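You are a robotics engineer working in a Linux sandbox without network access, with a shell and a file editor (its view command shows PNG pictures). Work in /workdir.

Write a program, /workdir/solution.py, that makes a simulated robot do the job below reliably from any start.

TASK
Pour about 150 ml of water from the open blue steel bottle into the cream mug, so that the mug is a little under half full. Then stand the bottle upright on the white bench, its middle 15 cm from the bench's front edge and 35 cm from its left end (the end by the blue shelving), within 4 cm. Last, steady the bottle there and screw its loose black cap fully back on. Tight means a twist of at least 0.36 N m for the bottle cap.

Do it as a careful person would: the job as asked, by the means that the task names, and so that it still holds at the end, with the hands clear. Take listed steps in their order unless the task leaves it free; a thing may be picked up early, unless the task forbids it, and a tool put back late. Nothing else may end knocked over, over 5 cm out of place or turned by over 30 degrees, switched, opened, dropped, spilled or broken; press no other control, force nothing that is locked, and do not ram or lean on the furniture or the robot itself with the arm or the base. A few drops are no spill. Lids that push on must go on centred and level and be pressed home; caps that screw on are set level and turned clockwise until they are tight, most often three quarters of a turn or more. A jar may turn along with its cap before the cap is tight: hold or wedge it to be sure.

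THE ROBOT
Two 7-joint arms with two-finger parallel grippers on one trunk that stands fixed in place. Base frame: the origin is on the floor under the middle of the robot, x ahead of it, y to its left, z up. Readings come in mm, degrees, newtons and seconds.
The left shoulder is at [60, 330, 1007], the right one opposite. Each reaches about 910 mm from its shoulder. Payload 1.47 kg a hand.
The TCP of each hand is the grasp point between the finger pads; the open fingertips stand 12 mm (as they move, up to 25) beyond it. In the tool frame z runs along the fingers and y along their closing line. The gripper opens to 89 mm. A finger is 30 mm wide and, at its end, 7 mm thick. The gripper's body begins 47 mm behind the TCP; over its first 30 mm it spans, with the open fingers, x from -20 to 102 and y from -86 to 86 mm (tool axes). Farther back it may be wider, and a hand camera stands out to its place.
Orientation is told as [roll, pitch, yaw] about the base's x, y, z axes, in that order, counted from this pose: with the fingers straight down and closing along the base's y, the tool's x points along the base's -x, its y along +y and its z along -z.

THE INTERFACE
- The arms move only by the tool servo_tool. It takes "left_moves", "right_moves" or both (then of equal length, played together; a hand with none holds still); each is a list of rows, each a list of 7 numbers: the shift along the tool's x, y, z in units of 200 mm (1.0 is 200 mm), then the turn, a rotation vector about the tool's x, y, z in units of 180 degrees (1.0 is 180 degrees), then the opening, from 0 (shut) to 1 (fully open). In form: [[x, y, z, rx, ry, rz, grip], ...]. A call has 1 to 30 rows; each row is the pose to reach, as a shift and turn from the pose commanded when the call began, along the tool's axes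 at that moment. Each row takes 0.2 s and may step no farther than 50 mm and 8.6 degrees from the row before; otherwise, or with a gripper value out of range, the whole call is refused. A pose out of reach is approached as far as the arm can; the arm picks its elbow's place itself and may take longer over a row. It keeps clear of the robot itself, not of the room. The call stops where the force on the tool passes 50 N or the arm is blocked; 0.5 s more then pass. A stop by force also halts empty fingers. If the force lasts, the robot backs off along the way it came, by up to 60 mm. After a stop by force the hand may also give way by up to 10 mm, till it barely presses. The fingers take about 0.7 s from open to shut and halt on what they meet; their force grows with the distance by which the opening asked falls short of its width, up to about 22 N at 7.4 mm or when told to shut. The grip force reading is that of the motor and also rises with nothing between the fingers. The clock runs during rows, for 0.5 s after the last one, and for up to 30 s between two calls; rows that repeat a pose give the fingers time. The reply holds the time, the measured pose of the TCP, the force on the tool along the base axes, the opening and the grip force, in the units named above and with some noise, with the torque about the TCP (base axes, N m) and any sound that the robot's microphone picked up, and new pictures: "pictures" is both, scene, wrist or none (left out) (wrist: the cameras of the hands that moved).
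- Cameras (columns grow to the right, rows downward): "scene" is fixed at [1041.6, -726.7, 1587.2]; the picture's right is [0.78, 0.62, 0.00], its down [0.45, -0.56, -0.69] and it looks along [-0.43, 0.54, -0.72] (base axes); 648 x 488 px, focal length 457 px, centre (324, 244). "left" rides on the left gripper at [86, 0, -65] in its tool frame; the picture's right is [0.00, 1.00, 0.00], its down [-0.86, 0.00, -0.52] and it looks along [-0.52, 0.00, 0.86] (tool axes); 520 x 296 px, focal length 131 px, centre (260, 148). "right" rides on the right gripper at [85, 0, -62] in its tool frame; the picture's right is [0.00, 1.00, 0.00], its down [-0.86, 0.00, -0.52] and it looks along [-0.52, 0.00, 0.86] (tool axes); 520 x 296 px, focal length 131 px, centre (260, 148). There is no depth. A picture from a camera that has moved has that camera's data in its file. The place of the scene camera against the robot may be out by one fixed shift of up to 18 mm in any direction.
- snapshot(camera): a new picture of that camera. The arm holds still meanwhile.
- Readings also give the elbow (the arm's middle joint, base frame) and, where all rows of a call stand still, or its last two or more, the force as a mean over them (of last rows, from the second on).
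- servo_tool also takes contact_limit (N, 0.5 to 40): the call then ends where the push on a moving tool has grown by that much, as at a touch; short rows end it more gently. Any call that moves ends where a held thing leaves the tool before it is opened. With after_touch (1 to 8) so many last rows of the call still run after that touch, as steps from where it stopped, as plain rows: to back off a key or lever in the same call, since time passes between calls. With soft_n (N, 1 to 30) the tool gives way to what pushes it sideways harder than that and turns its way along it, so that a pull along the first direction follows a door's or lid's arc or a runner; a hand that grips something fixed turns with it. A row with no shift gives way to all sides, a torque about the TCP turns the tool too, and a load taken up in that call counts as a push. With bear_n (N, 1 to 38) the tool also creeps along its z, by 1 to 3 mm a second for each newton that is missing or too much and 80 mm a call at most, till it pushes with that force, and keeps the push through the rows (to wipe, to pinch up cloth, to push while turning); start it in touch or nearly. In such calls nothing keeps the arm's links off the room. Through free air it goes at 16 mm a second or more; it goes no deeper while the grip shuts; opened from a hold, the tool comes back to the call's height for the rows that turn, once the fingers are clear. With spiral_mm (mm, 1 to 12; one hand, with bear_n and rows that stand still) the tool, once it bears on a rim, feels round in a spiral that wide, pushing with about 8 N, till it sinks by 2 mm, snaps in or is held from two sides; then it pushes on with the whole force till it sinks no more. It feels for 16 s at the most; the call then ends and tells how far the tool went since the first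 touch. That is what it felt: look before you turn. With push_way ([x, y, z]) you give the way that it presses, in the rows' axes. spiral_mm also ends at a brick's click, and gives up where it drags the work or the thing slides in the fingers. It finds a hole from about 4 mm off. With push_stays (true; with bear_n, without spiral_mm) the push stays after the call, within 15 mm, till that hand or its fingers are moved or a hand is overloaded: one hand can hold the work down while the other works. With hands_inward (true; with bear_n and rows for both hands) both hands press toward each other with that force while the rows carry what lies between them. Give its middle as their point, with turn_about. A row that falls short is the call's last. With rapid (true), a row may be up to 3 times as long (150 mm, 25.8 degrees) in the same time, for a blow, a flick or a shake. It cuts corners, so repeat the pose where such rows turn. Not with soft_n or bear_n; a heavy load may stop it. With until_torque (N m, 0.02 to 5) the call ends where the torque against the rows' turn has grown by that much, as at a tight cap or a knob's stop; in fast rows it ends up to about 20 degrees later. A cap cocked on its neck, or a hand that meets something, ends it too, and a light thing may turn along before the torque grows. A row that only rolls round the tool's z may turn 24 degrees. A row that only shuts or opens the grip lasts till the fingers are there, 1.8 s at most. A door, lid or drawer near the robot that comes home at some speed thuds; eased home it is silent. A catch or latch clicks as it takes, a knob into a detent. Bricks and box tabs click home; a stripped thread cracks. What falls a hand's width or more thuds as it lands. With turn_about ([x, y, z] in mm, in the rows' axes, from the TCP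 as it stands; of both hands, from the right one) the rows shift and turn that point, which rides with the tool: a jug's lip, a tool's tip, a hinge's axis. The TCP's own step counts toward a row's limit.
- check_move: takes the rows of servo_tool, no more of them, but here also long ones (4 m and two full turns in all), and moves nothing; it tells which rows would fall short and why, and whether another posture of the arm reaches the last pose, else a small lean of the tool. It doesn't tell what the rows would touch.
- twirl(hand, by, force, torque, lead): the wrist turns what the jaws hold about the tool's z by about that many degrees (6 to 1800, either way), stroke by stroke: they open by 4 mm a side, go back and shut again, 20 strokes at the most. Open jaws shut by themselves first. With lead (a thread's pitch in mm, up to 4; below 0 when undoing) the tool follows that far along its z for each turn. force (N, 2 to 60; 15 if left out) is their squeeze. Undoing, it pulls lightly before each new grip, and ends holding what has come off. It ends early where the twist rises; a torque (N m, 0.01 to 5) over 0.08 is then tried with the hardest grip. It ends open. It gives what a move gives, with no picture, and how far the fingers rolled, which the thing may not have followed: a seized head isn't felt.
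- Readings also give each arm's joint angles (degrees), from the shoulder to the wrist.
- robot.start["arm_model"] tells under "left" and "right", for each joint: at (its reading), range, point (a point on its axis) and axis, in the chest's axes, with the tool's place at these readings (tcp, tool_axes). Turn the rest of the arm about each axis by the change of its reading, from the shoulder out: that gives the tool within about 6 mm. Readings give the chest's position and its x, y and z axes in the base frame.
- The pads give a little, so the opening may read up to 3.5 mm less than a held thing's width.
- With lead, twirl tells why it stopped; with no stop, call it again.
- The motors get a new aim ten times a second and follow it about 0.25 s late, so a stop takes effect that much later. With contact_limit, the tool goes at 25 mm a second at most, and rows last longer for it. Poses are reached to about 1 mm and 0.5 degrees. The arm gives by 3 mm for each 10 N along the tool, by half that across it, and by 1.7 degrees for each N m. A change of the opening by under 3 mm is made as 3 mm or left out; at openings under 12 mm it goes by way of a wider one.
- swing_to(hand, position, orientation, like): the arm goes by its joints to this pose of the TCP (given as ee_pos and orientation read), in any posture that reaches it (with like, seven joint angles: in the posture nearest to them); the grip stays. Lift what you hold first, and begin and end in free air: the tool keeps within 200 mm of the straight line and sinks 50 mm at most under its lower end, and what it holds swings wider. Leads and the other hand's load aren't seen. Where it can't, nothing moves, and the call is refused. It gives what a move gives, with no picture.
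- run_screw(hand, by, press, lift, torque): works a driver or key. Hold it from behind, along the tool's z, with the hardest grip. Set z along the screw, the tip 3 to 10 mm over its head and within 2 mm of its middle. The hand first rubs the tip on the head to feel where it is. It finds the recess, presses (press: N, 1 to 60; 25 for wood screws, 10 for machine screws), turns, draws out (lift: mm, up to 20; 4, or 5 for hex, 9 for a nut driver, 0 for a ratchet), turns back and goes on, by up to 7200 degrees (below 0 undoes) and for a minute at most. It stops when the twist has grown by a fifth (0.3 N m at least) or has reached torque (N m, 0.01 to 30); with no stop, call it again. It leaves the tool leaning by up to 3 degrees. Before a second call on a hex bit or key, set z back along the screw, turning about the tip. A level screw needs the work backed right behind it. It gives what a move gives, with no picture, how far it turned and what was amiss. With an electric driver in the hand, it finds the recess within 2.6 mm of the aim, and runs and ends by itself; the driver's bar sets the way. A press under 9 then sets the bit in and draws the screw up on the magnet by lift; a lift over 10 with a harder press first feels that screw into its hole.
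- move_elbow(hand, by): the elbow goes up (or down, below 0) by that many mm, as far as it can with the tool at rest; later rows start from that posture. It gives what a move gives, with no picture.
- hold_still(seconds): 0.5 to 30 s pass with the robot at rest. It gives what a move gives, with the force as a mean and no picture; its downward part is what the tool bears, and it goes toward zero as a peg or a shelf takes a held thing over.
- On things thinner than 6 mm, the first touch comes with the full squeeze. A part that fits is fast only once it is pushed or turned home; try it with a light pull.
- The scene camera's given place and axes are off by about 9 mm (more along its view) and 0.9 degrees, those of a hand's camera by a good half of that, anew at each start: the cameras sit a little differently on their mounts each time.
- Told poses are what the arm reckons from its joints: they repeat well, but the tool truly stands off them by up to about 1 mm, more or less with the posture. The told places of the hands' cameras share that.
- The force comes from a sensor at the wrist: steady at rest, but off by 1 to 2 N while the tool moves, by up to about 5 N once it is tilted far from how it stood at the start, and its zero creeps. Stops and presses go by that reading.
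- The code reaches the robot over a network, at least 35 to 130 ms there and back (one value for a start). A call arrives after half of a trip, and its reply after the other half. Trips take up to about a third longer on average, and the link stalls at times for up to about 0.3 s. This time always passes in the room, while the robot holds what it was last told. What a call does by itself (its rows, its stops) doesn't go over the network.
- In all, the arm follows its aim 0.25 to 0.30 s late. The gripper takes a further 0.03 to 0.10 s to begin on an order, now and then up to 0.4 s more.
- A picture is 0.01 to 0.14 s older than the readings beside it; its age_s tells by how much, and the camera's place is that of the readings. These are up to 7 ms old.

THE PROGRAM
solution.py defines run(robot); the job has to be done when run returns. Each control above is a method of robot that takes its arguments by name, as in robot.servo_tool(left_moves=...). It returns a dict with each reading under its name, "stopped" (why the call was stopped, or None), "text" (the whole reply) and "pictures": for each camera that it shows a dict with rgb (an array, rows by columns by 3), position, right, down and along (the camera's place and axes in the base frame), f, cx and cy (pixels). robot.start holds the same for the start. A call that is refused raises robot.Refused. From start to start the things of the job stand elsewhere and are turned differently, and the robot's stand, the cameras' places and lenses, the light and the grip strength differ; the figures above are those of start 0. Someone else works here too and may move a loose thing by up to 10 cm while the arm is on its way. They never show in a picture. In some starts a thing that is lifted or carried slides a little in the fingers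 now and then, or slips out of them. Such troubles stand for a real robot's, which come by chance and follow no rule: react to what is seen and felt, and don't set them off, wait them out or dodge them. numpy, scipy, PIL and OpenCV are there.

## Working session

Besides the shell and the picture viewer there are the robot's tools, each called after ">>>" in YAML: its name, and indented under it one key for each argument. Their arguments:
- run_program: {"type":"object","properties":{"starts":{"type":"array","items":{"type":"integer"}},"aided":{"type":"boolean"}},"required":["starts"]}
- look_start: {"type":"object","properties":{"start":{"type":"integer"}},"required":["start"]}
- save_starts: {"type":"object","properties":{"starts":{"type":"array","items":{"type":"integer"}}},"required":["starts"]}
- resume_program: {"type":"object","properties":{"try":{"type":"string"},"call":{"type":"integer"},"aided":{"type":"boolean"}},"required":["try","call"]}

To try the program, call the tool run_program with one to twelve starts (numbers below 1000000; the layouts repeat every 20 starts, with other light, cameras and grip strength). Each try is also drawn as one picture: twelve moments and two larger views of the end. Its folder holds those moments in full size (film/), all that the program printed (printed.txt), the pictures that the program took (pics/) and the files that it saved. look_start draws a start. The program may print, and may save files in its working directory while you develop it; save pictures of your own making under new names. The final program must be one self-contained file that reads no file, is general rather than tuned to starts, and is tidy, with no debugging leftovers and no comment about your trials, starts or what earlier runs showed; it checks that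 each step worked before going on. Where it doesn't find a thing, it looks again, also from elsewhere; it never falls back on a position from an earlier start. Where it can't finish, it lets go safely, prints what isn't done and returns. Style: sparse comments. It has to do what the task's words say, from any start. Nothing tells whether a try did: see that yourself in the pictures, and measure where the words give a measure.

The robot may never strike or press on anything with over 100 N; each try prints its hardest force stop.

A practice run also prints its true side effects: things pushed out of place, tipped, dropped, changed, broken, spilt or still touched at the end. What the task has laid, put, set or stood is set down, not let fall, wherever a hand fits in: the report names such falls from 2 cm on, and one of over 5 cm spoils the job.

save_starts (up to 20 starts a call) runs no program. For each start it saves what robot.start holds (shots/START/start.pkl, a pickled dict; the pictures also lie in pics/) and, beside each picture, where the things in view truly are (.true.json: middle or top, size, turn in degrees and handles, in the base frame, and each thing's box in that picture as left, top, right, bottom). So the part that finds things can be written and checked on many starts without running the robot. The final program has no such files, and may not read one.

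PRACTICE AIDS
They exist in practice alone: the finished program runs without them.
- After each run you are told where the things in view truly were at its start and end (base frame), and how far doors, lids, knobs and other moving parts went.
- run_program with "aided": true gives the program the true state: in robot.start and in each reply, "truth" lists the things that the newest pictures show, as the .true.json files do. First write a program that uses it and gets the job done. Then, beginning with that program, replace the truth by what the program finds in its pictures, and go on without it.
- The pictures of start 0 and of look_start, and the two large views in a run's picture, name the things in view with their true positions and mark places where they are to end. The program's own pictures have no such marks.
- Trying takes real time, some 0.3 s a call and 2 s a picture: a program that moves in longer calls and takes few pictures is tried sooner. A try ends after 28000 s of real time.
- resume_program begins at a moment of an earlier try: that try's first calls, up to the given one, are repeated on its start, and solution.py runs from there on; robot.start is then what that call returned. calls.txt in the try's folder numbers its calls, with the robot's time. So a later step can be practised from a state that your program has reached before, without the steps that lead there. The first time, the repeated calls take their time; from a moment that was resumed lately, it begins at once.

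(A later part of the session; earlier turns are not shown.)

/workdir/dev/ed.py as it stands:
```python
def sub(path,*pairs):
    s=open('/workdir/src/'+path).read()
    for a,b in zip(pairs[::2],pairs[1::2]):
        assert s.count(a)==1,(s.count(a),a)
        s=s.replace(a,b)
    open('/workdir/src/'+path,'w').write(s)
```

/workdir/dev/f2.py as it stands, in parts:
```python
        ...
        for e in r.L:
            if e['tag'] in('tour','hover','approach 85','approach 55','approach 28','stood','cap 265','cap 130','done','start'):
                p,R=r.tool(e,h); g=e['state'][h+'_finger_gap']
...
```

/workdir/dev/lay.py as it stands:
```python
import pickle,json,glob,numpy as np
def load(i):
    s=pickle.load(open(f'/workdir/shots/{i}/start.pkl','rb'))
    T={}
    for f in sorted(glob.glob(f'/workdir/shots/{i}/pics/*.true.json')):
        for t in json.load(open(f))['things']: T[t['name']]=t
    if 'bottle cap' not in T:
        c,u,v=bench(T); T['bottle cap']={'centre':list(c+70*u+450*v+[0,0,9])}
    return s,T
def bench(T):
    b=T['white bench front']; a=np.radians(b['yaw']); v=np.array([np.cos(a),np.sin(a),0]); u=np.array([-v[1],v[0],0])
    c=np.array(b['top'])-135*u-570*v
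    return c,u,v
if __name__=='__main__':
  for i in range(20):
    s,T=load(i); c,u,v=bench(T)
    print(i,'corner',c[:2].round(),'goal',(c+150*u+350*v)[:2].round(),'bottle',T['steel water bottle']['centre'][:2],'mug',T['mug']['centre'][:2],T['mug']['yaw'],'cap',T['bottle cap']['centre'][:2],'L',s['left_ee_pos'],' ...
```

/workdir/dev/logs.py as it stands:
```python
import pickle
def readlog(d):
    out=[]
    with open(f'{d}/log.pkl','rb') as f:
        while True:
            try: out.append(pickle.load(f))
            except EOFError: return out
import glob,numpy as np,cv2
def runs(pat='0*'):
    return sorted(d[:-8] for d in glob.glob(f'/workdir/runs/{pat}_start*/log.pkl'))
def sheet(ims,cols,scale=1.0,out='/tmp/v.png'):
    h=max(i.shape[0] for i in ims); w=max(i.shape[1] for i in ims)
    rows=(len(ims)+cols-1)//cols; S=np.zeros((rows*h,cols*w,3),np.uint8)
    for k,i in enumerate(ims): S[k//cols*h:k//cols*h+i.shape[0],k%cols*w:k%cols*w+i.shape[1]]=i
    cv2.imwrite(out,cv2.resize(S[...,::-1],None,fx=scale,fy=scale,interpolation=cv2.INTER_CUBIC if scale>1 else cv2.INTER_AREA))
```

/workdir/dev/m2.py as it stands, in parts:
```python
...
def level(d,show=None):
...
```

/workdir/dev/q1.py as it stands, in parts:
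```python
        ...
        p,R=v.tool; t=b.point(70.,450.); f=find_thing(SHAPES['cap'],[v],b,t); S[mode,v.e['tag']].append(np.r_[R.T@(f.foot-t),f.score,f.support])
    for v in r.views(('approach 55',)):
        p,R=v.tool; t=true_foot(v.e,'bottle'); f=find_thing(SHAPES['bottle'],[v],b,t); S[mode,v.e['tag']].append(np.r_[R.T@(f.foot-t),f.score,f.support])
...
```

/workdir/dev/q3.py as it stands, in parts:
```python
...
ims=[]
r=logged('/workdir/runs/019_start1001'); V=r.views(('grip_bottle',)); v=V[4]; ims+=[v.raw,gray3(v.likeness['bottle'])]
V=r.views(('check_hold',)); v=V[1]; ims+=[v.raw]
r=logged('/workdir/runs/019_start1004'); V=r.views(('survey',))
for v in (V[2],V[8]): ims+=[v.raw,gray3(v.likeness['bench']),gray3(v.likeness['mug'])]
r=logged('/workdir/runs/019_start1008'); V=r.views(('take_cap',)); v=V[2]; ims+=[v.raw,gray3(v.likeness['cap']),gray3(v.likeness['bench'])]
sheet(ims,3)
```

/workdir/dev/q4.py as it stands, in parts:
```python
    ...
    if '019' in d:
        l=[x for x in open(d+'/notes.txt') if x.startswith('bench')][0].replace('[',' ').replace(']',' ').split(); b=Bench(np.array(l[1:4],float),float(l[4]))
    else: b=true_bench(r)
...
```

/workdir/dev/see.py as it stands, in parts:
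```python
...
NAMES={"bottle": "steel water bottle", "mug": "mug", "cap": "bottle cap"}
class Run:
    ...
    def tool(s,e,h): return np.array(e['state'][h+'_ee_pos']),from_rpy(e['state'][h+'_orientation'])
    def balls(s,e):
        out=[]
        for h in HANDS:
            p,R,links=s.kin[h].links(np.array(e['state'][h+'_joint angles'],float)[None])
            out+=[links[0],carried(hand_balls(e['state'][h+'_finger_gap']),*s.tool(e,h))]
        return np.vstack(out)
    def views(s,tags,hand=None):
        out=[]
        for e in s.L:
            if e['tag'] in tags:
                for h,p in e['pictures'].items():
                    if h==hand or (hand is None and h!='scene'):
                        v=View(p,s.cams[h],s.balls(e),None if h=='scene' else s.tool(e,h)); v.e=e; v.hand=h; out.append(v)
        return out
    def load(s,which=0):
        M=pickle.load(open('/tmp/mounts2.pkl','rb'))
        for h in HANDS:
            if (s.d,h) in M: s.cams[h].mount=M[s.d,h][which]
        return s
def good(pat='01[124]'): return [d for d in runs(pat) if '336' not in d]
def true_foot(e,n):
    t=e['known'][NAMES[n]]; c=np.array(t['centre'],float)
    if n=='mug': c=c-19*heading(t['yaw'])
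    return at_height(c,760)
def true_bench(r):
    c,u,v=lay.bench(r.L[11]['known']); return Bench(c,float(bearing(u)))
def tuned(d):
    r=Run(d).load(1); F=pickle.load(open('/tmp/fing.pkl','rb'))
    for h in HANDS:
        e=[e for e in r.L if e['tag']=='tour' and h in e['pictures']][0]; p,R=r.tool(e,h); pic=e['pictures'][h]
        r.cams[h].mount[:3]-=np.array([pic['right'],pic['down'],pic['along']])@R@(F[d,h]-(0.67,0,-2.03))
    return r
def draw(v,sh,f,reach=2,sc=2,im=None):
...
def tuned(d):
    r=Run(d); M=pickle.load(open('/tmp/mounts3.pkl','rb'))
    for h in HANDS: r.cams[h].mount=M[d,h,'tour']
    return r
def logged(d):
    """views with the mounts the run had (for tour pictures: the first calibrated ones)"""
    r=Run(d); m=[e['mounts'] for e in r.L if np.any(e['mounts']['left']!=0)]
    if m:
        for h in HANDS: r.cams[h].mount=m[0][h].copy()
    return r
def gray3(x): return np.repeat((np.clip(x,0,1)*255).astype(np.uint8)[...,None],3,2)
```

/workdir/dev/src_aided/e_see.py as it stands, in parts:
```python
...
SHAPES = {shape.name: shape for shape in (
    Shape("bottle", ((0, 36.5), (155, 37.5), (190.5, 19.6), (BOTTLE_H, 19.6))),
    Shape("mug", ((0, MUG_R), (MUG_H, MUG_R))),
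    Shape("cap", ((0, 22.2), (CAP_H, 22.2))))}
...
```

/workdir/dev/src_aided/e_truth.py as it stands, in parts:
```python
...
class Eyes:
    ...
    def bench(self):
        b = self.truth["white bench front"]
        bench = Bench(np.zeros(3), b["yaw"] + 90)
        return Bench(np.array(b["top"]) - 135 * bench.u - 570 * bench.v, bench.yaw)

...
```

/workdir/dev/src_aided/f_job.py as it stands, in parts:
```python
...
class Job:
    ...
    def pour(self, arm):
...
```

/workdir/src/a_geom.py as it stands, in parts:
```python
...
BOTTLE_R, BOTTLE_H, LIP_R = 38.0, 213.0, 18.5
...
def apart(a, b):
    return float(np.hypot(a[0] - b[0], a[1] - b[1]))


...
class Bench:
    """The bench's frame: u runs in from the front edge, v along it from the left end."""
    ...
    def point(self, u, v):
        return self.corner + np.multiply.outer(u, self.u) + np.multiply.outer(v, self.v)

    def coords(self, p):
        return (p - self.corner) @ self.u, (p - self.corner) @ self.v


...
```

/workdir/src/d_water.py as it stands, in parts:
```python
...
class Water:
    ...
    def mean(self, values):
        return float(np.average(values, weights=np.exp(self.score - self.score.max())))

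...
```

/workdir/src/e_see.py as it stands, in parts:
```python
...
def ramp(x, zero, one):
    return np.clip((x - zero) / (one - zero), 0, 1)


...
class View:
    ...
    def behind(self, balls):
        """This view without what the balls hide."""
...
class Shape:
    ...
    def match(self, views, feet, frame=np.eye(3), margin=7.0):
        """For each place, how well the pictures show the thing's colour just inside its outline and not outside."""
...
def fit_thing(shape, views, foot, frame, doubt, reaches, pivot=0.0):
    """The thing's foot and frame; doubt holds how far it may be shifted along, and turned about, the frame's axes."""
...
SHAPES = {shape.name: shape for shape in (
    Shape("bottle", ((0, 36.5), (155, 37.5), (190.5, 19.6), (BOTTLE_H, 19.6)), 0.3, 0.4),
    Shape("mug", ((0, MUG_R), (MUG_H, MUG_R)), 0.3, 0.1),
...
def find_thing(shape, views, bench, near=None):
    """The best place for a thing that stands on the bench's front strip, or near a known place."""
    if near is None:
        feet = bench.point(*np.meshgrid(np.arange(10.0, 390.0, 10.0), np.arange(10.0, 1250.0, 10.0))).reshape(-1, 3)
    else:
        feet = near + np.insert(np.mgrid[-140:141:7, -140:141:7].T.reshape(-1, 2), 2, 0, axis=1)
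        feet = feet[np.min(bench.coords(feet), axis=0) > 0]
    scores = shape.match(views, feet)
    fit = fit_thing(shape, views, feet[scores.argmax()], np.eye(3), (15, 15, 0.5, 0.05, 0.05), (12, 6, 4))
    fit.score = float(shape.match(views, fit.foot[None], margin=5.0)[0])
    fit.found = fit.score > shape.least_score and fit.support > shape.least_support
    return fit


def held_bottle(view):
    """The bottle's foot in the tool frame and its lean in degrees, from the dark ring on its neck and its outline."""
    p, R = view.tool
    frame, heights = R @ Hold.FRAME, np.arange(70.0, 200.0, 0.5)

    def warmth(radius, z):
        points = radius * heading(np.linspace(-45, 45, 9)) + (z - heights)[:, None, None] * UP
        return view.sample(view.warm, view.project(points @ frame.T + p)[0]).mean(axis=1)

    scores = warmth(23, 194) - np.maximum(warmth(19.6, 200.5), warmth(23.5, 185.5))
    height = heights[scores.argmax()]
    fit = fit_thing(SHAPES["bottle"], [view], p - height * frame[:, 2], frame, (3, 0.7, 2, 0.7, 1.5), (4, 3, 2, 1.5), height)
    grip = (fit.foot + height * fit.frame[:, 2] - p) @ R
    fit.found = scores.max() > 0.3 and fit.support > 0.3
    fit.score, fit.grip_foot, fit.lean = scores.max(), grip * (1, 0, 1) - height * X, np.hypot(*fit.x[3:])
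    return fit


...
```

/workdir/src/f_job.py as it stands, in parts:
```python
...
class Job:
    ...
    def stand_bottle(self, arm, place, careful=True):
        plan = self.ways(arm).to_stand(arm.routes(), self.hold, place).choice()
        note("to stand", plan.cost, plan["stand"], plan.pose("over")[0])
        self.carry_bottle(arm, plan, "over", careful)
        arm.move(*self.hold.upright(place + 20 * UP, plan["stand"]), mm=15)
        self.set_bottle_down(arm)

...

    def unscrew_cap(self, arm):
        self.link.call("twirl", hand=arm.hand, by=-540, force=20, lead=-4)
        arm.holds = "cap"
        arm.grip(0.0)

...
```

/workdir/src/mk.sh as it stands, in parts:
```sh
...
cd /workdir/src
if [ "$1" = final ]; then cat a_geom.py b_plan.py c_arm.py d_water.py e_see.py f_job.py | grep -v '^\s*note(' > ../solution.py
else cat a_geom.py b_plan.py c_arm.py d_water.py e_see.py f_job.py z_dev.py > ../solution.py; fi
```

```bash
cd /workdir/dev; cat > w3.py <<'EOF'
from see import *
import collections,sys
rng=np.random.default_rng(int(sys.argv[1]))
out=[]
def bench_of(d,r):
    if '019' in d:
        ls=[x for x in open(d+'/notes.txt') if x.startswith('bench')]
        l=ls[0].replace('[',' ').replace(']',' ').split(); return Bench(np.array(l[1:4],float),float(l[4]))
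    return true_bench(r)
T={'hover':'bottle','approach 85':'bottle','approach 55':'bottle','approach 28':'bottle','stood':'bottle','cap 265':'cap','cap 130':'cap','cap 65':'cap','tilted':'mug',
   'grip_bottle':'bottle','take_cap':'cap','set_bottle_down':'bottle','screw_cap':'bottle','check_hold':'mug'}
D=(runs('019')+good())[int(sys.argv[1])::2]
for d in D:
    r=logged(d) if '019' in d else tuned(d); b=bench_of(d,r)
    r.views(('tour','survey'))
    for v in r.views(tuple(T)):
        tag=v.e['tag']; n=T[tag]
        if '019' in d: P=dict(v.e['places'])
        else:
            P={m:true_foot(v.e,m) for m in NAMES if NAMES[m] in v.e['known'] and v.e['known'][NAMES[m]]['centre'][2]<(875 if m=='bottle' else 820)}
        if n not in P: continue
        w=v
        if n=='mug':
            if not 0.6<v.tool[1][2,0]<0.9: continue
            f=held_bottle(v); w=w.behind(SHAPES['bottle'].balls(f.foot,f.frame)); P.pop('bottle',0)
        for m in P:
            if m!=n: w=w.behind(SHAPES[m].balls(P[m]))
        f=find_thing(SHAPES[n],[w],b,P[n])
        dist=np.linalg.norm(v.eye-P[n])
        out.append((r.name,tag,n,1,f.score,f.support,f.seen,apart(f.foot,P[n]),dist,*f.doubt[:2]))
        w=w.behind(SHAPES[n].balls(P[n])+(0,0,0,0))
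        for k in range(2):
            near=b.point(rng.uniform(50,200),np.clip(b.coords(P[n])[1]+rng.uniform(-250,250),50,1100))
            f=find_thing(SHAPES[n],[w],b,near)
            out.append((r.name,tag,n,0,f.score,f.support,f.seen,apart(f.foot,P[n]),dist,*b.coords(f.foot)))
pickle.dump(out,open(f'/tmp/w3_{sys.argv[1]}.pkl','wb'))
EOF
export OMP_NUM_THREADS=1 OPENBLAS_NUM_THREADS=1; time (python3 w3.py 0 & python3 w3.py 1; wait)
cat > w4.py <<'EOF'
import pickle,numpy as np
np.set_printoptions(precision=2,suppress=True,linewidth=200)
O=sum((pickle.load(open(f'/tmp/w3_{i}.pkl','rb')) for i in (0,1)),[])
for n in ('bottle','cap','mug'):
    for pos in (1,0):
        A=[o for o in O if o[2]==n and o[3]==pos]
        a=np.array([o[4:9] for o in A]); print(n,pos,len(a),np.percentile(a[:,:2],(0,2,10,50,90,98,100),axis=0).T)
        A.sort(key=lambda o:(o[4]*(o[5]+.3))*(1 if pos else -1))
        for o in A[:8]: print('    ',o[0],o[1],np.array(o[4:]))
EOF
python3 w4.py
```

```text
bottle 1 318 [[0.31 0.42 0.56 0.71 0.78 0.8  0.8 ]
 [0.5  0.66 0.7  0.85 0.97 0.99 1.  ]]
     019_start1001 grip_bottle [  0.31   0.73   0.67   5.69 457.     0.69   0.98]
     019_start1001 grip_bottle [  0.31   0.75   0.69   6.52 456.79   0.69   0.98]
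     019_start1001 grip_bottle [  0.32   0.76   0.67   5.81 455.79   0.69   0.97]
     019_start1001 grip_bottle [  0.33   0.76   0.69   5.8  456.73   0.69   0.99]
     019_start1008 grip_bottle [  0.36   0.66   0.66   4.7  454.08   1.21   0.46]
     019_start1001 grip_bottle [  0.33   0.74   0.66   5.31 456.71   0.6    1.05]
     012_start8 hover [  0.41   0.71   0.66   5.74 455.86   1.16   0.37]
     019_start1002 grip_bottle [  0.43   0.69   0.61   3.86 443.03   1.15   0.43]
bottle 0 636 [[-0.02  0.    0.02  0.13  0.28  0.36  0.43]
 [ 0.    0.    0.02  0.22  0.49  0.95  1.  ]]
     019_start1001 grip_bottle [  0.41   0.71   0.26   6.92 258.03 117.01 626.46]
     019_start1006 grip_bottle [  0.31   1.     0.06   4.3  252.02  65.21 697.24]
     019_start1016 grip_bottle [  0.43   0.62   0.48 383.19 222.32  21.9  -14.06]
     014_start16 approach 85 [  0.41   0.5    0.31 133.77 261.18  58.42 451.09]
     019_start1016 screw_cap [  0.4    0.51   0.48 347.98 222.15  17.47  24.73]
     019_start1006 grip_bottle [  0.31   0.69   0.13 246.47 451.28 163.14 104.83]
     012_start10 approach 85 [  0.43   0.41   0.37  61.95 204.09  99.96 380.01]
     014_start16 approach 55 [  0.4    0.45   0.28 106.61 243.59  60.64 478.32]
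cap 1 108 [[0.38 0.51 0.6  0.79 0.8  0.8  0.8 ]
 [0.9  0.96 0.99 1.   1.   1.   1.  ]]
     019_start1008 take_cap [  0.38   0.9    1.     0.08 156.9    0.3    0.46]
     012_start5 cap 65 [  0.5    0.99   1.     1.28 149.97   0.43   0.26]
     012_start11 cap 65 [  0.51   0.97   1.     1.11 150.07   0.26   0.48]
     011_start0 cap 65 [  0.52   1.     1.     1.52 161.28   0.29   0.45]
     012_start3 cap 65 [  0.53   1.     1.     0.5  158.15   0.28   0.45]
     014_start15 cap 65 [  0.54   0.98   1.     0.83 149.54   0.26   0.44]
     014_start67 cap 130 [  0.55   0.98   1.     0.46 221.38   0.43   0.47]
     012_start2 cap 65 [  0.55   1.     1.     0.5  147.16   0.25   0.4 ]
cap 0 216 [[-0.02 -0.    0.01  0.21  0.37  0.52  0.59]
 [ 0.    0.    0.    0.1   1.    1.    1.  ]]
     012_start6 cap 265 [  0.59   1.     0.25 278.56 331.88 274.02 639.66]
     014_start14 cap 265 [  0.56   1.     0.03 282.37 342.15 273.9  645.33]
     012_start11 cap 265 [  0.55   1.     0.43 288.91 333.9  266.99 661.35]
     019_start1002 take_cap [  0.53   1.     0.21 310.49 347.81 280.15 679.24]
     012_start11 cap 265 [  0.52   1.     0.43 287.57 333.9  263.69 662.56]
     012_start3 cap 265 [  0.45   1.     0.29 267.94 342.42 250.18 648.31]
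     014_start230 cap 265 [  0.43   1.     0.11 259.45 344.06 244.23 642.25]
     012_start5 cap 130 [  0.4    1.     0.17 199.02 206.56 259.55 510.66]
mug 1 35 [[0.27 0.27 0.39 0.49 0.58 0.66 0.71]
 [0.15 0.2  0.3  0.45 0.69 0.89 0.98]]
     012_start11 tilted [  0.27   0.15   0.42   3.37 241.52   0.88   0.51]
     014_start15 tilted [  0.27   0.22   0.42   2.94 242.85   0.67   0.51]
     012_start6 tilted [  0.32   0.38   0.42   2.19 241.03   0.56   0.34]
     012_start12 tilted [  0.39   0.29   0.42   1.81 242.08   0.52   0.5 ]
     019_start1009 check_hold [  0.4    0.32   0.48   2.58 244.03   0.51   0.56]
     012_start9 tilted [  0.41   0.35   0.46   1.49 246.6    0.5    0.51]
     019_start1016 check_hold [  0.44   0.32   0.43   4.96 235.74   0.48   0.51]
     014_start17 tilted [  0.51   0.28   0.42   3.19 236.96   0.51   0.56]
mug 0 70 [[-0.    0.    0.    0.02  0.25  0.4   0.4 ]
 [ 0.    0.    0.    0.01  0.32  0.89  1.  ]]
     012_start13 tilted [  0.28   1.     0.04  75.96 245.62  84.78 615.28]
     019_start1011 check_hold [  0.4    0.6    0.04  68.9  247.08 160.06 741.44]
     014_start15 tilted [  0.4    0.5    0.14  61.92 242.85 167.15 796.49]
     014_start15 tilted [  0.4    0.32   0.07  63.26 242.85 149.74 812.84]
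     012_start9 tilted [  0.22   0.63   0.1   52.38 246.6  151.07 966.3 ]
     012_start6 tilted [  0.4    0.09   0.07  58.11 241.03 115.08 690.41]
     012_start12 tilted [  0.4    0.01   0.14  54.49 242.08  11.4  791.15]
     014_start112 tilted [  0.3    0.09   0.15  12.89 236.22  39.94 822.06]
real	0m44.977s
user	1m21.461s
sys	0m2.813s
```

```bash
cd /workdir/dev; cat > w5.py <<'EOF'
from see import *
ims=[]
for d in ('012_start11','014_start15','012_start6'):
    r=tuned('/workdir/runs/'+d); b=true_bench(r); r.views(('tour',))
    for v in r.views(('tilted',)):
        if 0.6<v.tool[1][2,0]<0.9:
            f=held_bottle(v); w=v.behind(SHAPES['bottle'].balls(f.foot,f.frame)); g=find_thing(SHAPES['mug'],[w],b,true_foot(v.e,'mug'))
            ims+=[draw(w,SHAPES['mug'],g,4,1),gray3(v.likeness['mug']),gray3(v.warm*2+0.3)]
r=logged('/workdir/runs/019_start1001'); V=r.views(('grip_bottle',)); v=V[4]; ims+=[v.raw,gray3(v.likeness['bottle']),gray3(v.warm+0.7)]
sheet(ims,3)
EOF
python3 w5.py
```

```text
(no output)
```

View /tmp/v.png

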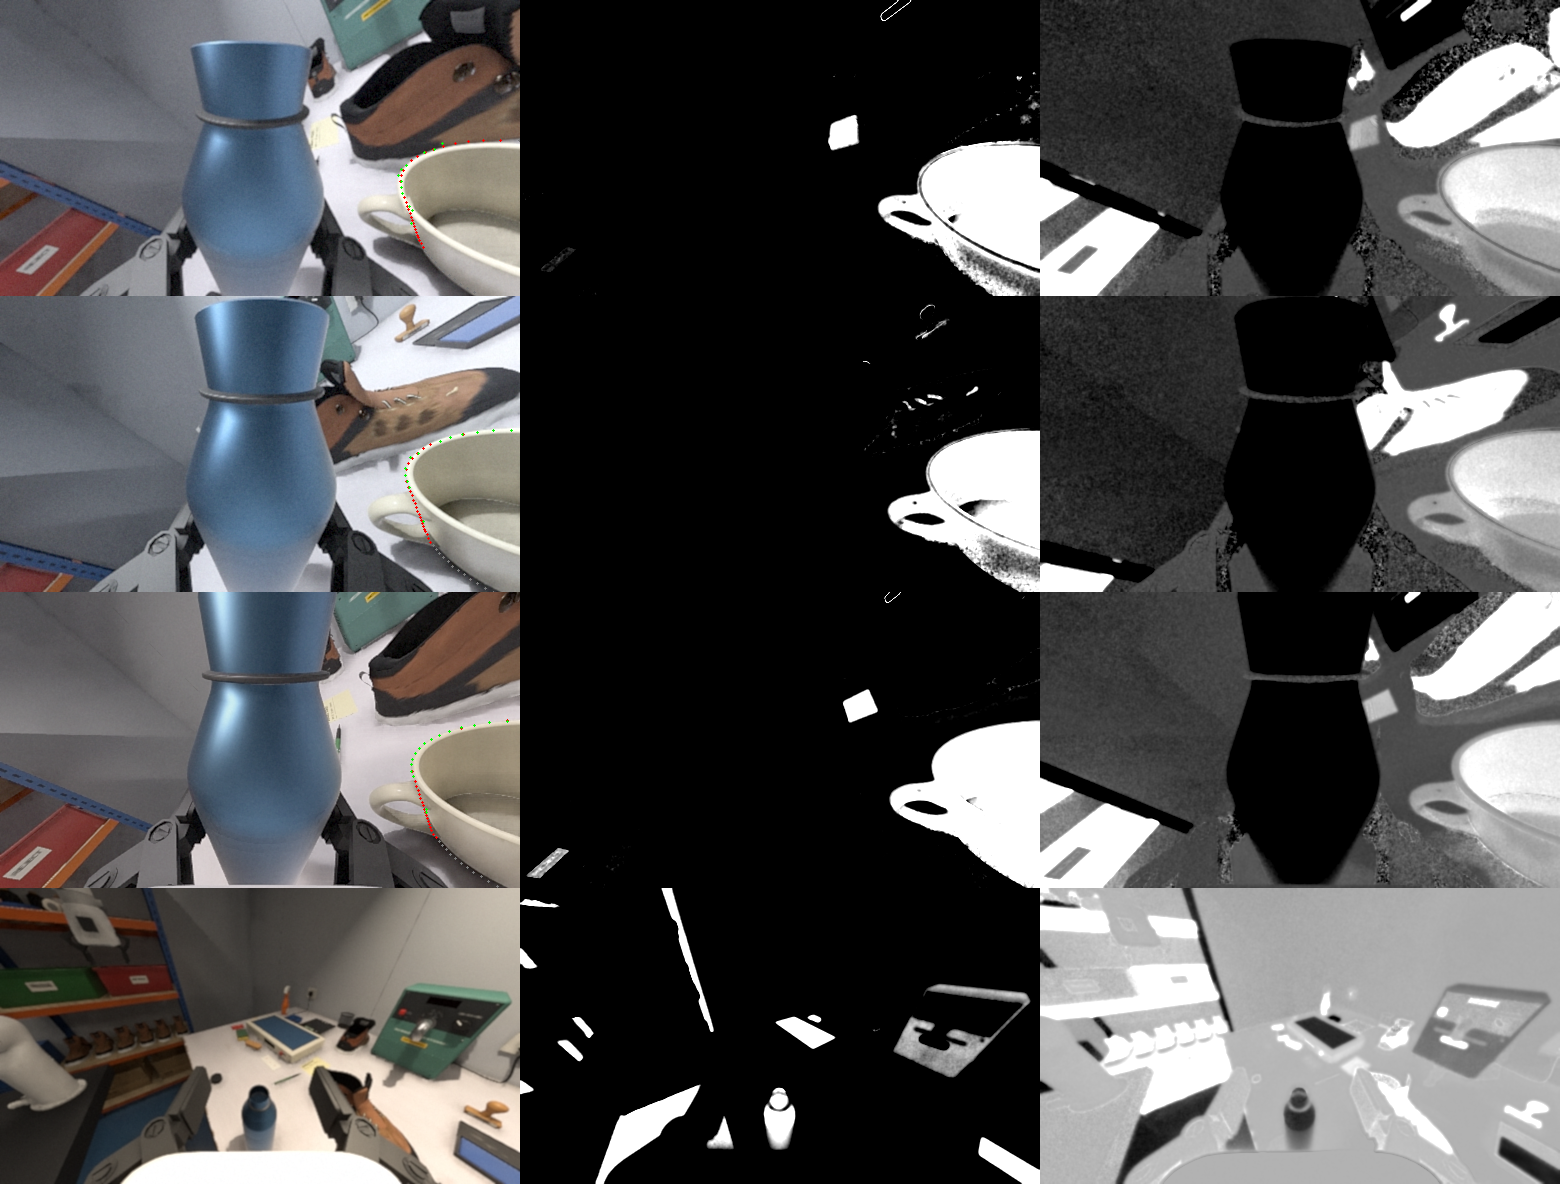

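```bash
cd /workdir/dev; PYTHONPATH=/workdir/dev python3 - <<'EOF'
from ed import sub
sub('e_see.py','''    """The best place for a thing that stands on the bench's front strip, or near a known place."""
    if near is None:
        feet = bench.point(*np.meshgrid(np.arange(10.0, 390.0, 10.0), np.arange(10.0, 1250.0, 10.0))).reshape(-1, 3)
    else:
        feet = near + np.insert(np.mgrid[-140:141:7, -140:141:7].T.reshape(-1, 2), 2, 0, axis=1)
        feet = feet[np.min(bench.coords(feet), axis=0) > 0]
    scores = shape.match(views, feet)
    fit = fit_thing(shape, views, feet[scores.argmax()], np.eye(3), (15, 15, 0.5, 0.05, 0.05), (12, 6, 4))
    fit.score = float(shape.match(views, fit.foot[None], margin=5.0)[0])
    fit.found = fit.score > shape.least_score and fit.support > shape.least_support
    return fit
''','''    """The best place for a thing on the bench's front strip, or near its last place, where less evidence will do."""
    def expected(feet):
        return 0.0 if near is None else ramp(np.linalg.norm(feet - near, axis=-1), 20, 10)

    if near is None:
        feet = bench.point(*np.meshgrid(np.arange(10.0, 390.0, 10.0), np.arange(10.0, 1250.0, 10.0))).reshape(-1, 3)
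    else:
        feet = near + np.insert(np.mgrid[-140:141:7, -140:141:7].T.reshape(-1, 2), 2, 0, axis=1)
        feet = feet[(np.min(bench.coords(feet), axis=0) > 0) | (expected(feet) > 0)]
    scores = shape.match(views, feet) + 0.15 * expected(feet)
    fit = fit_thing(shape, views, feet[scores.argmax()], np.eye(3), (15, 15, 0.5, 0.05, 0.05), (12, 6, 4))
    fit.score = float(shape.match(views, fit.foot[None], margin=5.0)[0])
    evidence = min(fit.score / shape.least_score, fit.support / shape.least_support, fit.seen / 0.5)
    fit.found = evidence > 1 - 0.5 * expected(fit.foot)
    return fit
''','(BOTTLE_H, 19.6)), 0.3, 0.4)','(BOTTLE_H, 19.6)), 0.27, 0.45)','scores.max() > 0.3 and fit.support > 0.3','scores.max() > 0.15 and fit.support > 0.3')
EOF
grep -h "held \[" ../runs/019_start1010/notes.txt; for d in ../runs/019*; do echo $d $(grep -h "held \[" $d/notes.txt | tr -d '[]' | awk '{printf "%.0f/%.1f ",$2,$5}'); done
python3 - <<'EOF'
from see import *
for d in runs('01[124]'):
    L=readlog(d); first={}; msg=set()
    for e in L:
        for t in e['truth']:
            if 'centre' not in t: continue
            k=(t['name'],)
            c=np.array(t['centre']); first.setdefault(k,[]).append((e['tag'],c))
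    out=[]
    for k,v in first.items():
        if k[0] in ('mug',) : 
            if max(np.linalg.norm(c-v[0][1]) for _,c in v)>3: out.append(k)
        if k[0]=='bottle cap':
            if max(np.linalg.norm(c-v[0][1]) for t,c in v if t in('start','tour','cap 265','cap 65','hover'))>3: out.append(k)
        if k[0]=='steel water bottle':
            w=[]
            for t,c in v:
                if t=='held': break
                w.append(c)
            if max(np.linalg.norm(c-w[0]) for c in w)>3: out.append(k)
    print(d[-12:],out,end='; ')
EOF
```

```text
   held [-118.99   -0.      0.84] 0.27 58 76 True 72.9
   held [-119.09   -0.      1.43] 0.32 58 77 True 72.9
   held [-1.2225e+02 -0.0000e+00 -7.0000e-02] 0.95 59 70 True 72.9
   held [-122.31   -0.      0.61] 1.47 60 69 True 72.9
   held [-127.56   -0.     -1.17] 1.69 61 76 True 72.9
   held [-127.39   -0.     -0.98] 2.22 64 73 True 72.9
../runs/019_start1001 -117/0.2 -154/2.6
../runs/019_start1002 -117/0.6 -117/0.4 -117/0.7 -117/0.6 -118/0.8 -117/0.7 -117/0.4
../runs/019_start1003 -119/0.6 -119/0.5 -119/0.6 -119/0.9 -119/1.2 -120/1.2
../runs/019_start1004
../runs/019_start1005 -118/1.0 -118/1.1 -118/1.2 -118/0.3 -118/1.1 -118/0.8 -118/0.9
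../runs/019_start1006 -117/0.8 -118/0.8 -118/0.7 -118/0.5 -117/0.4 -118/0.4
../runs/019_start1007 -117/0.8 -118/0.6 -118/0.3 -118/0.3 -118/0.5 -118/1.5
../runs/019_start1008 -118/0.8 -117/0.5 -117/0.4 -117/0.7 -118/0.4 -118/0.1
../runs/019_start1009 -118/0.5 -118/0.4 -120/0.3 -120/0.5 -120/0.6 -120/0.1 -120/0.9 -121/1.3 -121/1.1
../runs/019_start1010 -119/0.3 -119/0.3 -122/0.9 -122/1.5 -128/1.7 -127/2.2
../runs/019_start1011 -118/0.6 -118/1.7 -119/0.5 -129/2.5 -129/2.6 -129/1.4
../runs/019_start1016 -117/0.5 -117/1.0 -117/0.9 -117/1.1 -117/0.8 -117/1.1 -117/0.9 -117/1.4 -117/1.3 -117/1.5
s/011_start0 [('bottle cap',)]; s/011_start1 [('bottle cap',)]; /012_start10 [('bottle cap',)]; /012_start11 [('bottle cap',)]; /012_start12 []; /012_start13 [('bottle cap',)]; s/012_start2 [('bottle cap',)]; s/012_start3 []; s/012_start4 [('bottle cap',)]; s/012_start5 []; s/012_start6 [('bottle cap',)]; s/012_start7 []; s/012_start8 [('bottle cap',)]; s/012_start9 [('bottle cap',)]; 014_start112 [('bottle cap',)]; /014_start14 [('bottle cap',)]; /014_start15 [('bottle cap',)]; /014_start16 [('bottle cap',)]; /014_start17 [('bottle cap',)]; /014_start18 [('bottle cap',)]; /014_start19 [('bottle cap',)]; /014_start23 [('bottle cap',)]; 014_start230 [('bottle cap',)]; 014_start336 []; /014_start45 [('bottle cap',)]; /014_start67 [('bottle cap',)]; 
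```

```bash
cd /workdir/dev; cat m2.py; python3 m2.py 019; grep -H "^poured\|^to mug\|^to stand" ../runs/019*/notes.txt | cut -c18-; cat ../runs/019_start1005/pour.txt
```

```text
from see import *
def level(d,show=None):
    r=Run(d); e=r.L[-1]
    if e['tag']!='peek': return None
    h=list(e['pictures'])[0]; r.cams[h].mount=e['mounts'][h]
    v=View(e['pictures'][h],r.cams[h],r.balls(e),r.tool(e,h)).uncovered()
    foot=e['places']['mug']; raw=v.raw.astype(np.float32); L=np.log(raw+5); rg=L[...,0]-L[...,1]+0.5*(L[...,0]-L[...,2]); lum=L.mean(2)
    ang=np.arange(0,360,4.); H=heading(ang)
    def circ(c,r,z,layer,sign,span,mask=None):
        rr=np.arange(-span,span+.01,.25); P=c+z*UP+(r+rr)[None,:,None]*H[:,None]; px,dep=v.project(P); s=v.sample(layer,px)
        dr=(sign*(s[:,4:]-s[:,:-4])).clip(0); k=dr.argmax(1); w=dr**3*(np.abs(np.arange(dr.shape[1])-k[:,None])<6)
        o=(w@rr[2:-2])/(w.sum(1)+1e-12); ok=v.shows(px,dep).all(1)&(True if mask is None else mask)
        A=np.c_[H[:,:2],np.ones(len(H))]
        x=least_squares(lambda x:(A@x-o)[ok],np.zeros(3),loss='cauchy',f_scale=.3).x
        return x,np.median(np.abs(A@x-o)[ok])
    c=foot.copy()
    for _ in range(3): x,m=circ(c,35.3,95,lum,1,2.5); c[:2]+=x[:2]
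    rin=35.3+x[2]
    away=H@unit(at_height(c-v.eye,0))>-0.3
    zs=np.arange(0,95,.25); px,dep=v.project(c+zs[None,:,None]*UP+RIN*H[away][:,None]); ok=v.shows(px,dep)
    s=np.where(ok,v.sample(rg,px),np.nan); dz=np.nanmedian(s[:,12:]-s[:,:-12],0); z=zs[6:-6]; dz=np.nan_to_num(dz)*(z>20)*(z<80)
    w=dz.clip(0)**3*(np.abs(z-z[dz.argmax()])<5); zw=w@z/w.sum()
    s=np.where(ok,v.sample(lum,px),np.nan); dz=np.nan_to_num(np.nanmedian(np.abs(s[:,12:]-s[:,:-12]),0))
    if show is not None:
        px,dep=v.project(c+np.arange(100,-10,-.25)[:,None,None]*UP+RIN*heading(np.arange(0,360,.5))[None]); show.append(v.sample(raw[...,0],px)[...,None]*0+np.stack([v.sample(np.ascontiguousarray(raw[...,i]),px) for i in range(3)],2))
        for zz in (0,10,20,30,40,50,60,95): show[-1][int((100-zz)*4),::8]=(255,0,0)
    return zw,rin,m
RIN=36.0
if __name__=='__main__':
    ims=[]
    for d in runs(sys.argv[1]):
        o=level(d,ims); t=[l for l in open(d+'/notes.txt') if l.startswith('poured')]
        print(d.split('/')[-1],o and np.round(o,2),[l.split()[1:6:2] for l in t])
    sheet([i.astype(np.uint8) for i in ims[:4]],2)
019_start1001 [78.64 34.84  0.35] []
019_start1002 [47.8  35.58  0.26] [['153.1', '339.66', '0.41']]
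019_start1003 [47.48 36.19  0.21] [['144.83', '335.49', '0.41']]
019_start1004 None []
019_start1005 [48.34 36.07  0.29] [['152.38', '307.96', '0.57']]
019_start1006 [43.09 35.96  0.27] [['140.73', '299.82', '0.62']]
019_start1007 None [['151.62', '303.91', '0.56']]
019_start1008 [44.99 35.23  0.33] [['159.15', '332.89', '0.48']]
019_start1009 [43.2  35.27  0.14] [['147.34', '345.83', '0.43']]
019_start1010 [47.94 35.98  0.2 ] [['151.99', '332.98', '0.44']]
019_start1011 None [['153.7', '327.31', '0.53']]
019_start1016 [43.34 35.2   0.22] [['142.61', '324.05', '0.45']]
1001/notes.txt:to mug 0.27 1.0 42.61 [ 572.13 -326.92  912.35]
1001/notes.txt:to stand 0.13 56.19 [ 595.44 -223.86  912.35]
1002/notes.txt:to mug 0.24 1.0 13.68 [506.53 -60.76 912.12]
1002/notes.txt:poured 153.1 fill 339.66 rate 0.41 143.4
1002/notes.txt:to stand 0.09 46.56 [599.26 200.26 912.56]
1003/notes.txt:to mug 0.2 1.0 -0.79 [649.5  -26.04 913.87]
1003/notes.txt:poured 144.83 fill 335.49 rate 0.41 141.9
1003/notes.txt:to stand 0.07 47.63 [651.49 200.64 913.96]
1005/notes.txt:to mug 0.77 1.0 8.3 [ 586.3    -3.03 1007.85]
1005/notes.txt:poured 152.38 fill 307.96 rate 0.57 166.5
1005/notes.txt:to stand 0.07 33.54 [700.26 199.49 912.9 ]
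1006/notes.txt:to mug 0.63 1.0 14.11 [ 630.04  -83.46 1007.43]
1006/notes.txt:poured 140.73 fill 299.82 rate 0.62 144.5
1006/notes.txt:to stand 0.05 43.4 [648.63 153.59 912.96]
1007/notes.txt:to mug 0.31 1.0 67.62 [623.03 134.16 911.79]
1007/notes.txt:poured 151.62 fill 303.91 rate 0.56 143.5
1007/notes.txt:to stand 0.12 38.14 [700.64 252.62 913.46]
1008/notes.txt:to mug 0.23 1.0 1.86 [ 521.66 -122.93  912.53]
1008/notes.txt:poured 159.15 fill 332.89 rate 0.48 144.5
1008/notes.txt:to stand 0.08 61.52 [600.05 198.57 912.4 ]
1009/notes.txt:to mug 0.68 -1.0 -89.1 [ 563.25 -428.62 1007.98]
1009/notes.txt:poured 147.34 fill 345.83 rate 0.43 136.7
1009/notes.txt:to stand 0.1 -3.06 [649.56 200.94 914.91]
1010/notes.txt:to mug 0.2 1.0 10.96 [635.56 -68.98 913.99]
1010/notes.txt:poured 151.99 fill 332.98 rate 0.44 134.9
1010/notes.txt:to stand 0.06 52.44 [649.93 251.25 917.31]
1011/notes.txt:to mug 0.22 1.0 17.6 [679.43 -87.52 912.54]
1011/notes.txt:poured 153.7 fill 327.31 rate 0.53 144.8
1011/notes.txt:to stand 0.06 62.8 [652.   202.85 924.09]
1016/notes.txt:to mug 0.61 -1.0 -153.77 [  95.11 -667.59  912.11]
1016/notes.txt:poured 142.61 fill 324.05 rate 0.45 132.2
1016/notes.txt:to stand 0.12 -84.69 [ 566.04 -281.12  911.53]
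POUR move 91.25 0.0 39.7 11
POUR move 92.95 39.7 51.7 4
POUR weigh 93.95 51.8 5.42 0.0
POUR move 95.35 51.8 61.4 4
POUR weigh 96.45 61.5 5.47 0.0
POUR move 97.95 61.5 70.5 4
POUR weigh 98.95 70.7 5.25 0.0
POUR move 99.85 70.7 71.5 1
POUR weigh 100.85 71.5 5.44 0.0
POUR move 101.65 71.5 70.7 1
POUR weigh 102.65 70.7 5.21 0.0
POUR move 103.45 70.7 71.4 1
POUR weigh 104.55 71.4 5.23 0.0
POUR move 105.35 71.4 75.0 1
POUR weigh 106.35 75.0 5.32 0.0
POUR move 107.15 75.0 78.3 1
POUR weigh 108.25 78.5 5.38 0.07
POUR move 109.05 78.5 82.2 1
POUR weigh 110.05 82.1 5.29 2.71
POUR weigh 111.05 82.1 5.28 3.48
POUR move 111.85 82.1 85.3 1
POUR weigh 112.95 85.3 5.35 11.17
POUR weigh 113.95 85.3 5.21 26.12
POUR weigh 114.95 85.3 5.15 34.92
POUR move 115.75 85.3 86.1 1
POUR weigh 116.95 86.4 4.58 59.22
POUR weigh 118.05 86.4 4.47 70.89
POUR weigh 119.05 86.4 4.41 77.97
POUR move 120.65 86.4 87.5 1
POUR weigh 121.75 87.5 4.38 97.99
POUR weigh 122.75 87.5 4.31 105.37
POUR move 123.55 87.5 88.9 1
POUR weigh 124.55 88.9 4.11 122.53
POUR weigh 125.65 88.9 4.02 132.22
POUR weigh 126.65 88.9 3.97 138.84
POUR weigh 127.75 88.9 3.94 144.35
POUR move 129.35 88.9 70.3 5
POUR move 130.15 70.3 71.7 1
POUR weigh 131.15 71.6 4.14 138.46
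POUR move 131.95 71.6 70.8 1
POUR weigh 132.95 70.9 4.05 137.7
POUR move 133.95 70.9 71.4 1
POUR weigh 134.95 71.3 4.12 135.79
POUR move 135.75 71.3 70.6 1
POUR weigh 136.85 70.6 4.04 136.19
POUR move 137.65 70.6 73.9 1
POUR weigh 138.65 74.2 4.23 134.19
POUR move 139.45 74.2 77.8 1
POUR weigh 140.45 77.8 3.79 135.73
POUR move 141.25 77.8 81.1 1
POUR weigh 142.35 81.1 3.99 135.67
POUR move 143.15 81.1 84.5 1
POUR weigh 144.15 84.5 4.16 135.43
POUR move 144.95 84.5 88.2 1
POUR weigh 145.95 88.1 3.95 138.61
POUR weigh 147.05 88.1 4.01 141.34
POUR weigh 148.05 88.1 3.98 143.4
POUR weigh 149.05 88.1 3.99 144.94
POUR weigh 150.15 88.1 3.98 146.39
POUR weigh 151.15 88.1 3.99 147.36
POUR move 151.95 88.1 89.0 1
POUR weigh 152.95 89.0 3.95 152.08
POUR move 154.55 89.0 70.8 5
POUR move 155.45 70.8 71.6 1
POUR weigh 156.45 71.6 4.27 151.81
POUR move 157.25 71.6 70.3 1
POUR weigh 158.25 70.4 3.96 152.57
POUR move 159.05 70.4 71.7 1
POUR weigh 160.05 71.6 3.9 153.33
POUR move 160.95 71.6 70.4 1
POUR weigh 162.05 70.5 4.2 152.38
POUR move 166.25 70.5 0.2 18
```

```bash
cd /workdir/dev; head -3 ../runs/014_start14/pour.txt; cat > w6.py <<'EOF'
import glob,numpy as np
D=[]
for f in sorted(glob.glob('/workdir/runs/0*/pour.txt')):
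    W=np.array([[float(x) for x in l.split()[2:6]] for l in open(f) if l.startswith('POUR weigh')])
    if len(W)<12 or W.shape[1]<4: continue
    rest=W[-1,1]
    b=W[(W[:,3]<0.5)&(np.abs(W[:,1]-rest)<9)]; a=W[-4:]
    if len(b)<3: continue
    est=(b[:,2].mean()-a[:,2].mean())/0.00981
    D.append(est-W[-1,3]); print(f.split('/')[-2],len(b),round(est,1),W[-1,3],end=' | ')
print(); print(len(D),np.mean(D),np.std(D))
EOF
python3 w6.py
```

```text
015_start0 6 141.6 145.28 | 015_start10 6 152.7 152.92 | 019_start1002 7 158.0 153.1 | 019_start1003 7 141.3 144.83 | 019_start1005 6 124.6 152.38 | 019_start1006 7 113.9 140.73 | 019_start1007 6 140.6 151.62 | 019_start1008 7 158.0 159.15 | 019_start1009 6 147.3 147.34 | 019_start1010 6 149.7 151.99 | 019_start1011 7 150.0 153.7 | 019_start1016 6 135.8 142.61 | 
12 -6.848112753426192 9.858690456461439head: cannot open '../runs/014_start14/pour.txt' for reading: No such file or directory
```

```bash
cd /workdir/dev; cat > w7.py <<'EOF'
from m2 import *
ims=[]
for s in ('1001','1002','1006','1010'): print(level('/workdir/runs/019_start'+s,ims))
raw=[np.asarray(readlog('/workdir/runs/019_start'+s)[-1]['pictures'].popitem()[1]['rgb']) for s in ('1001','1002')]
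raw=[cv2.resize(r[60:207,140:380],None,fx=3,fy=3,interpolation=cv2.INTER_CUBIC) for r in raw]
sheet([i.astype(np.uint8) for i in ims]+raw,2)
EOF
python3 w7.py
```

```text
(np.float64(78.63998163700899), np.float64(34.83998830463823), np.float64(0.347614331933472))
(np.float64(47.799290627919284), np.float64(35.58350483437578), np.float64(0.2565371215720249))
(np.float64(43.09322854008845), np.float64(35.95922623838423), np.float64(0.274562741865115))
(np.float64(47.938421375875286), np.float64(35.98440465693708), np.float64(0.20214553424569562))
```

View /tmp/v.png

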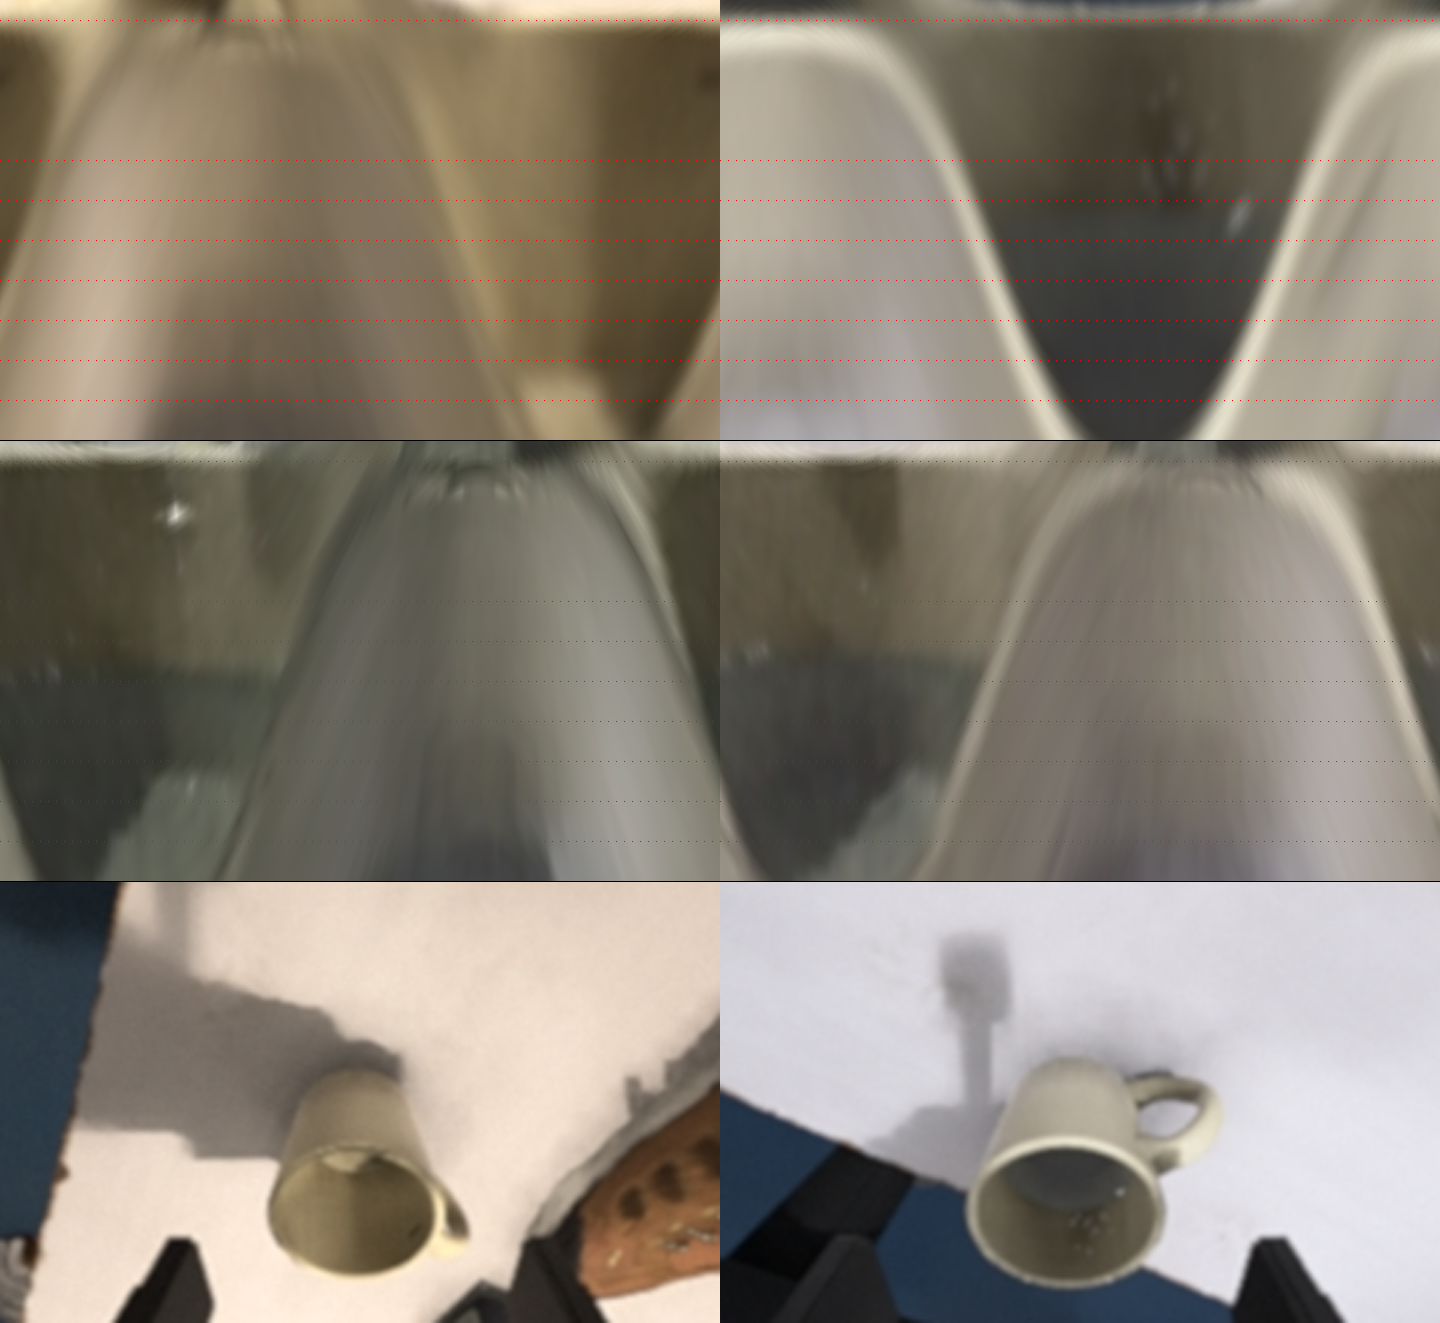

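```bash
cd /workdir/dev; cat > w8.py <<'EOF'
from see import *
import collections
S=collections.defaultdict(list); ims=[]
for d in good():
    r=tuned(d); b=true_bench(r); r.views(('tour',))
    for k,v in enumerate(r.views(('tilted',))):
        p,R=v.tool; t=v.e['known'][NAMES['bottle']]; c=R.T@(np.array(t['centre'])-p)-106.5*X
        f=held_bottle(v); w=v.behind(SHAPES['bottle'].balls(f.foot,f.frame)); t=true_foot(v.e,'mug'); g=find_thing(SHAPES['mug'],[w],b,t)
        S[k].append([np.degrees(np.arccos(R[2,0])),g.score,g.support,g.seen,apart(g.foot,t),g.found,f.found,f.score,f.support,f.grip_foot[0]-c[0]])
        if len(ims)<9: ims.append(draw(w,SHAPES['mug'],g,4,1))
for k,a in S.items(): print(k,len(a)); print(np.percentile(a,(0,10,50,90,100),axis=0))
sheet(ims,3)
EOF
python3 w8.py
```

```text
0 25
[[39.5   0.27  0.15  0.25  0.27  0.    1.    0.51  0.42 -1.3 ]
 [39.6   0.35  0.29  0.29  0.88  1.    1.    0.55  0.65 -0.42]
 [39.8   0.49  0.49  0.42  1.74  1.    1.    0.58  0.71  0.43]
 [40.06  0.6   0.76  0.77  3.29  1.    1.    0.62  0.79  1.27]
 [40.2   0.71  0.97  0.83  3.54  1.    1.    0.64  0.88  1.79]]
1 25
[[70.3   0.26  0.26  0.2   0.27  0.    1.    0.49  0.43 -1.03]
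 [70.64  0.36  0.35  0.22  0.6   0.    1.    0.53  0.5  -0.19]
 [71.4   0.52  0.62  0.32  1.85  1.    1.    0.56  0.63  0.45]
 [72.2   0.59  0.8   0.58  2.82  1.    1.    0.59  0.77  1.12]
 [99.9   0.66  0.84  0.72  3.42  1.    1.    0.61  0.9   1.64]]
2 25
[[77.    0.19  0.21  0.16  0.23  0.    1.    0.45  0.33 -9.69]
 [77.1   0.31  0.33  0.2   0.63  0.    1.    0.52  0.44 -0.38]
 [78.    0.51  0.54  0.29  1.23  1.    1.    0.56  0.56  0.32]
 [78.96  0.61  0.8   0.5   3.3   1.    1.    0.59  0.75  0.9 ]
 [95.9   0.68  0.88  0.66  3.98  1.    1.    0.6   0.86  1.61]]
```

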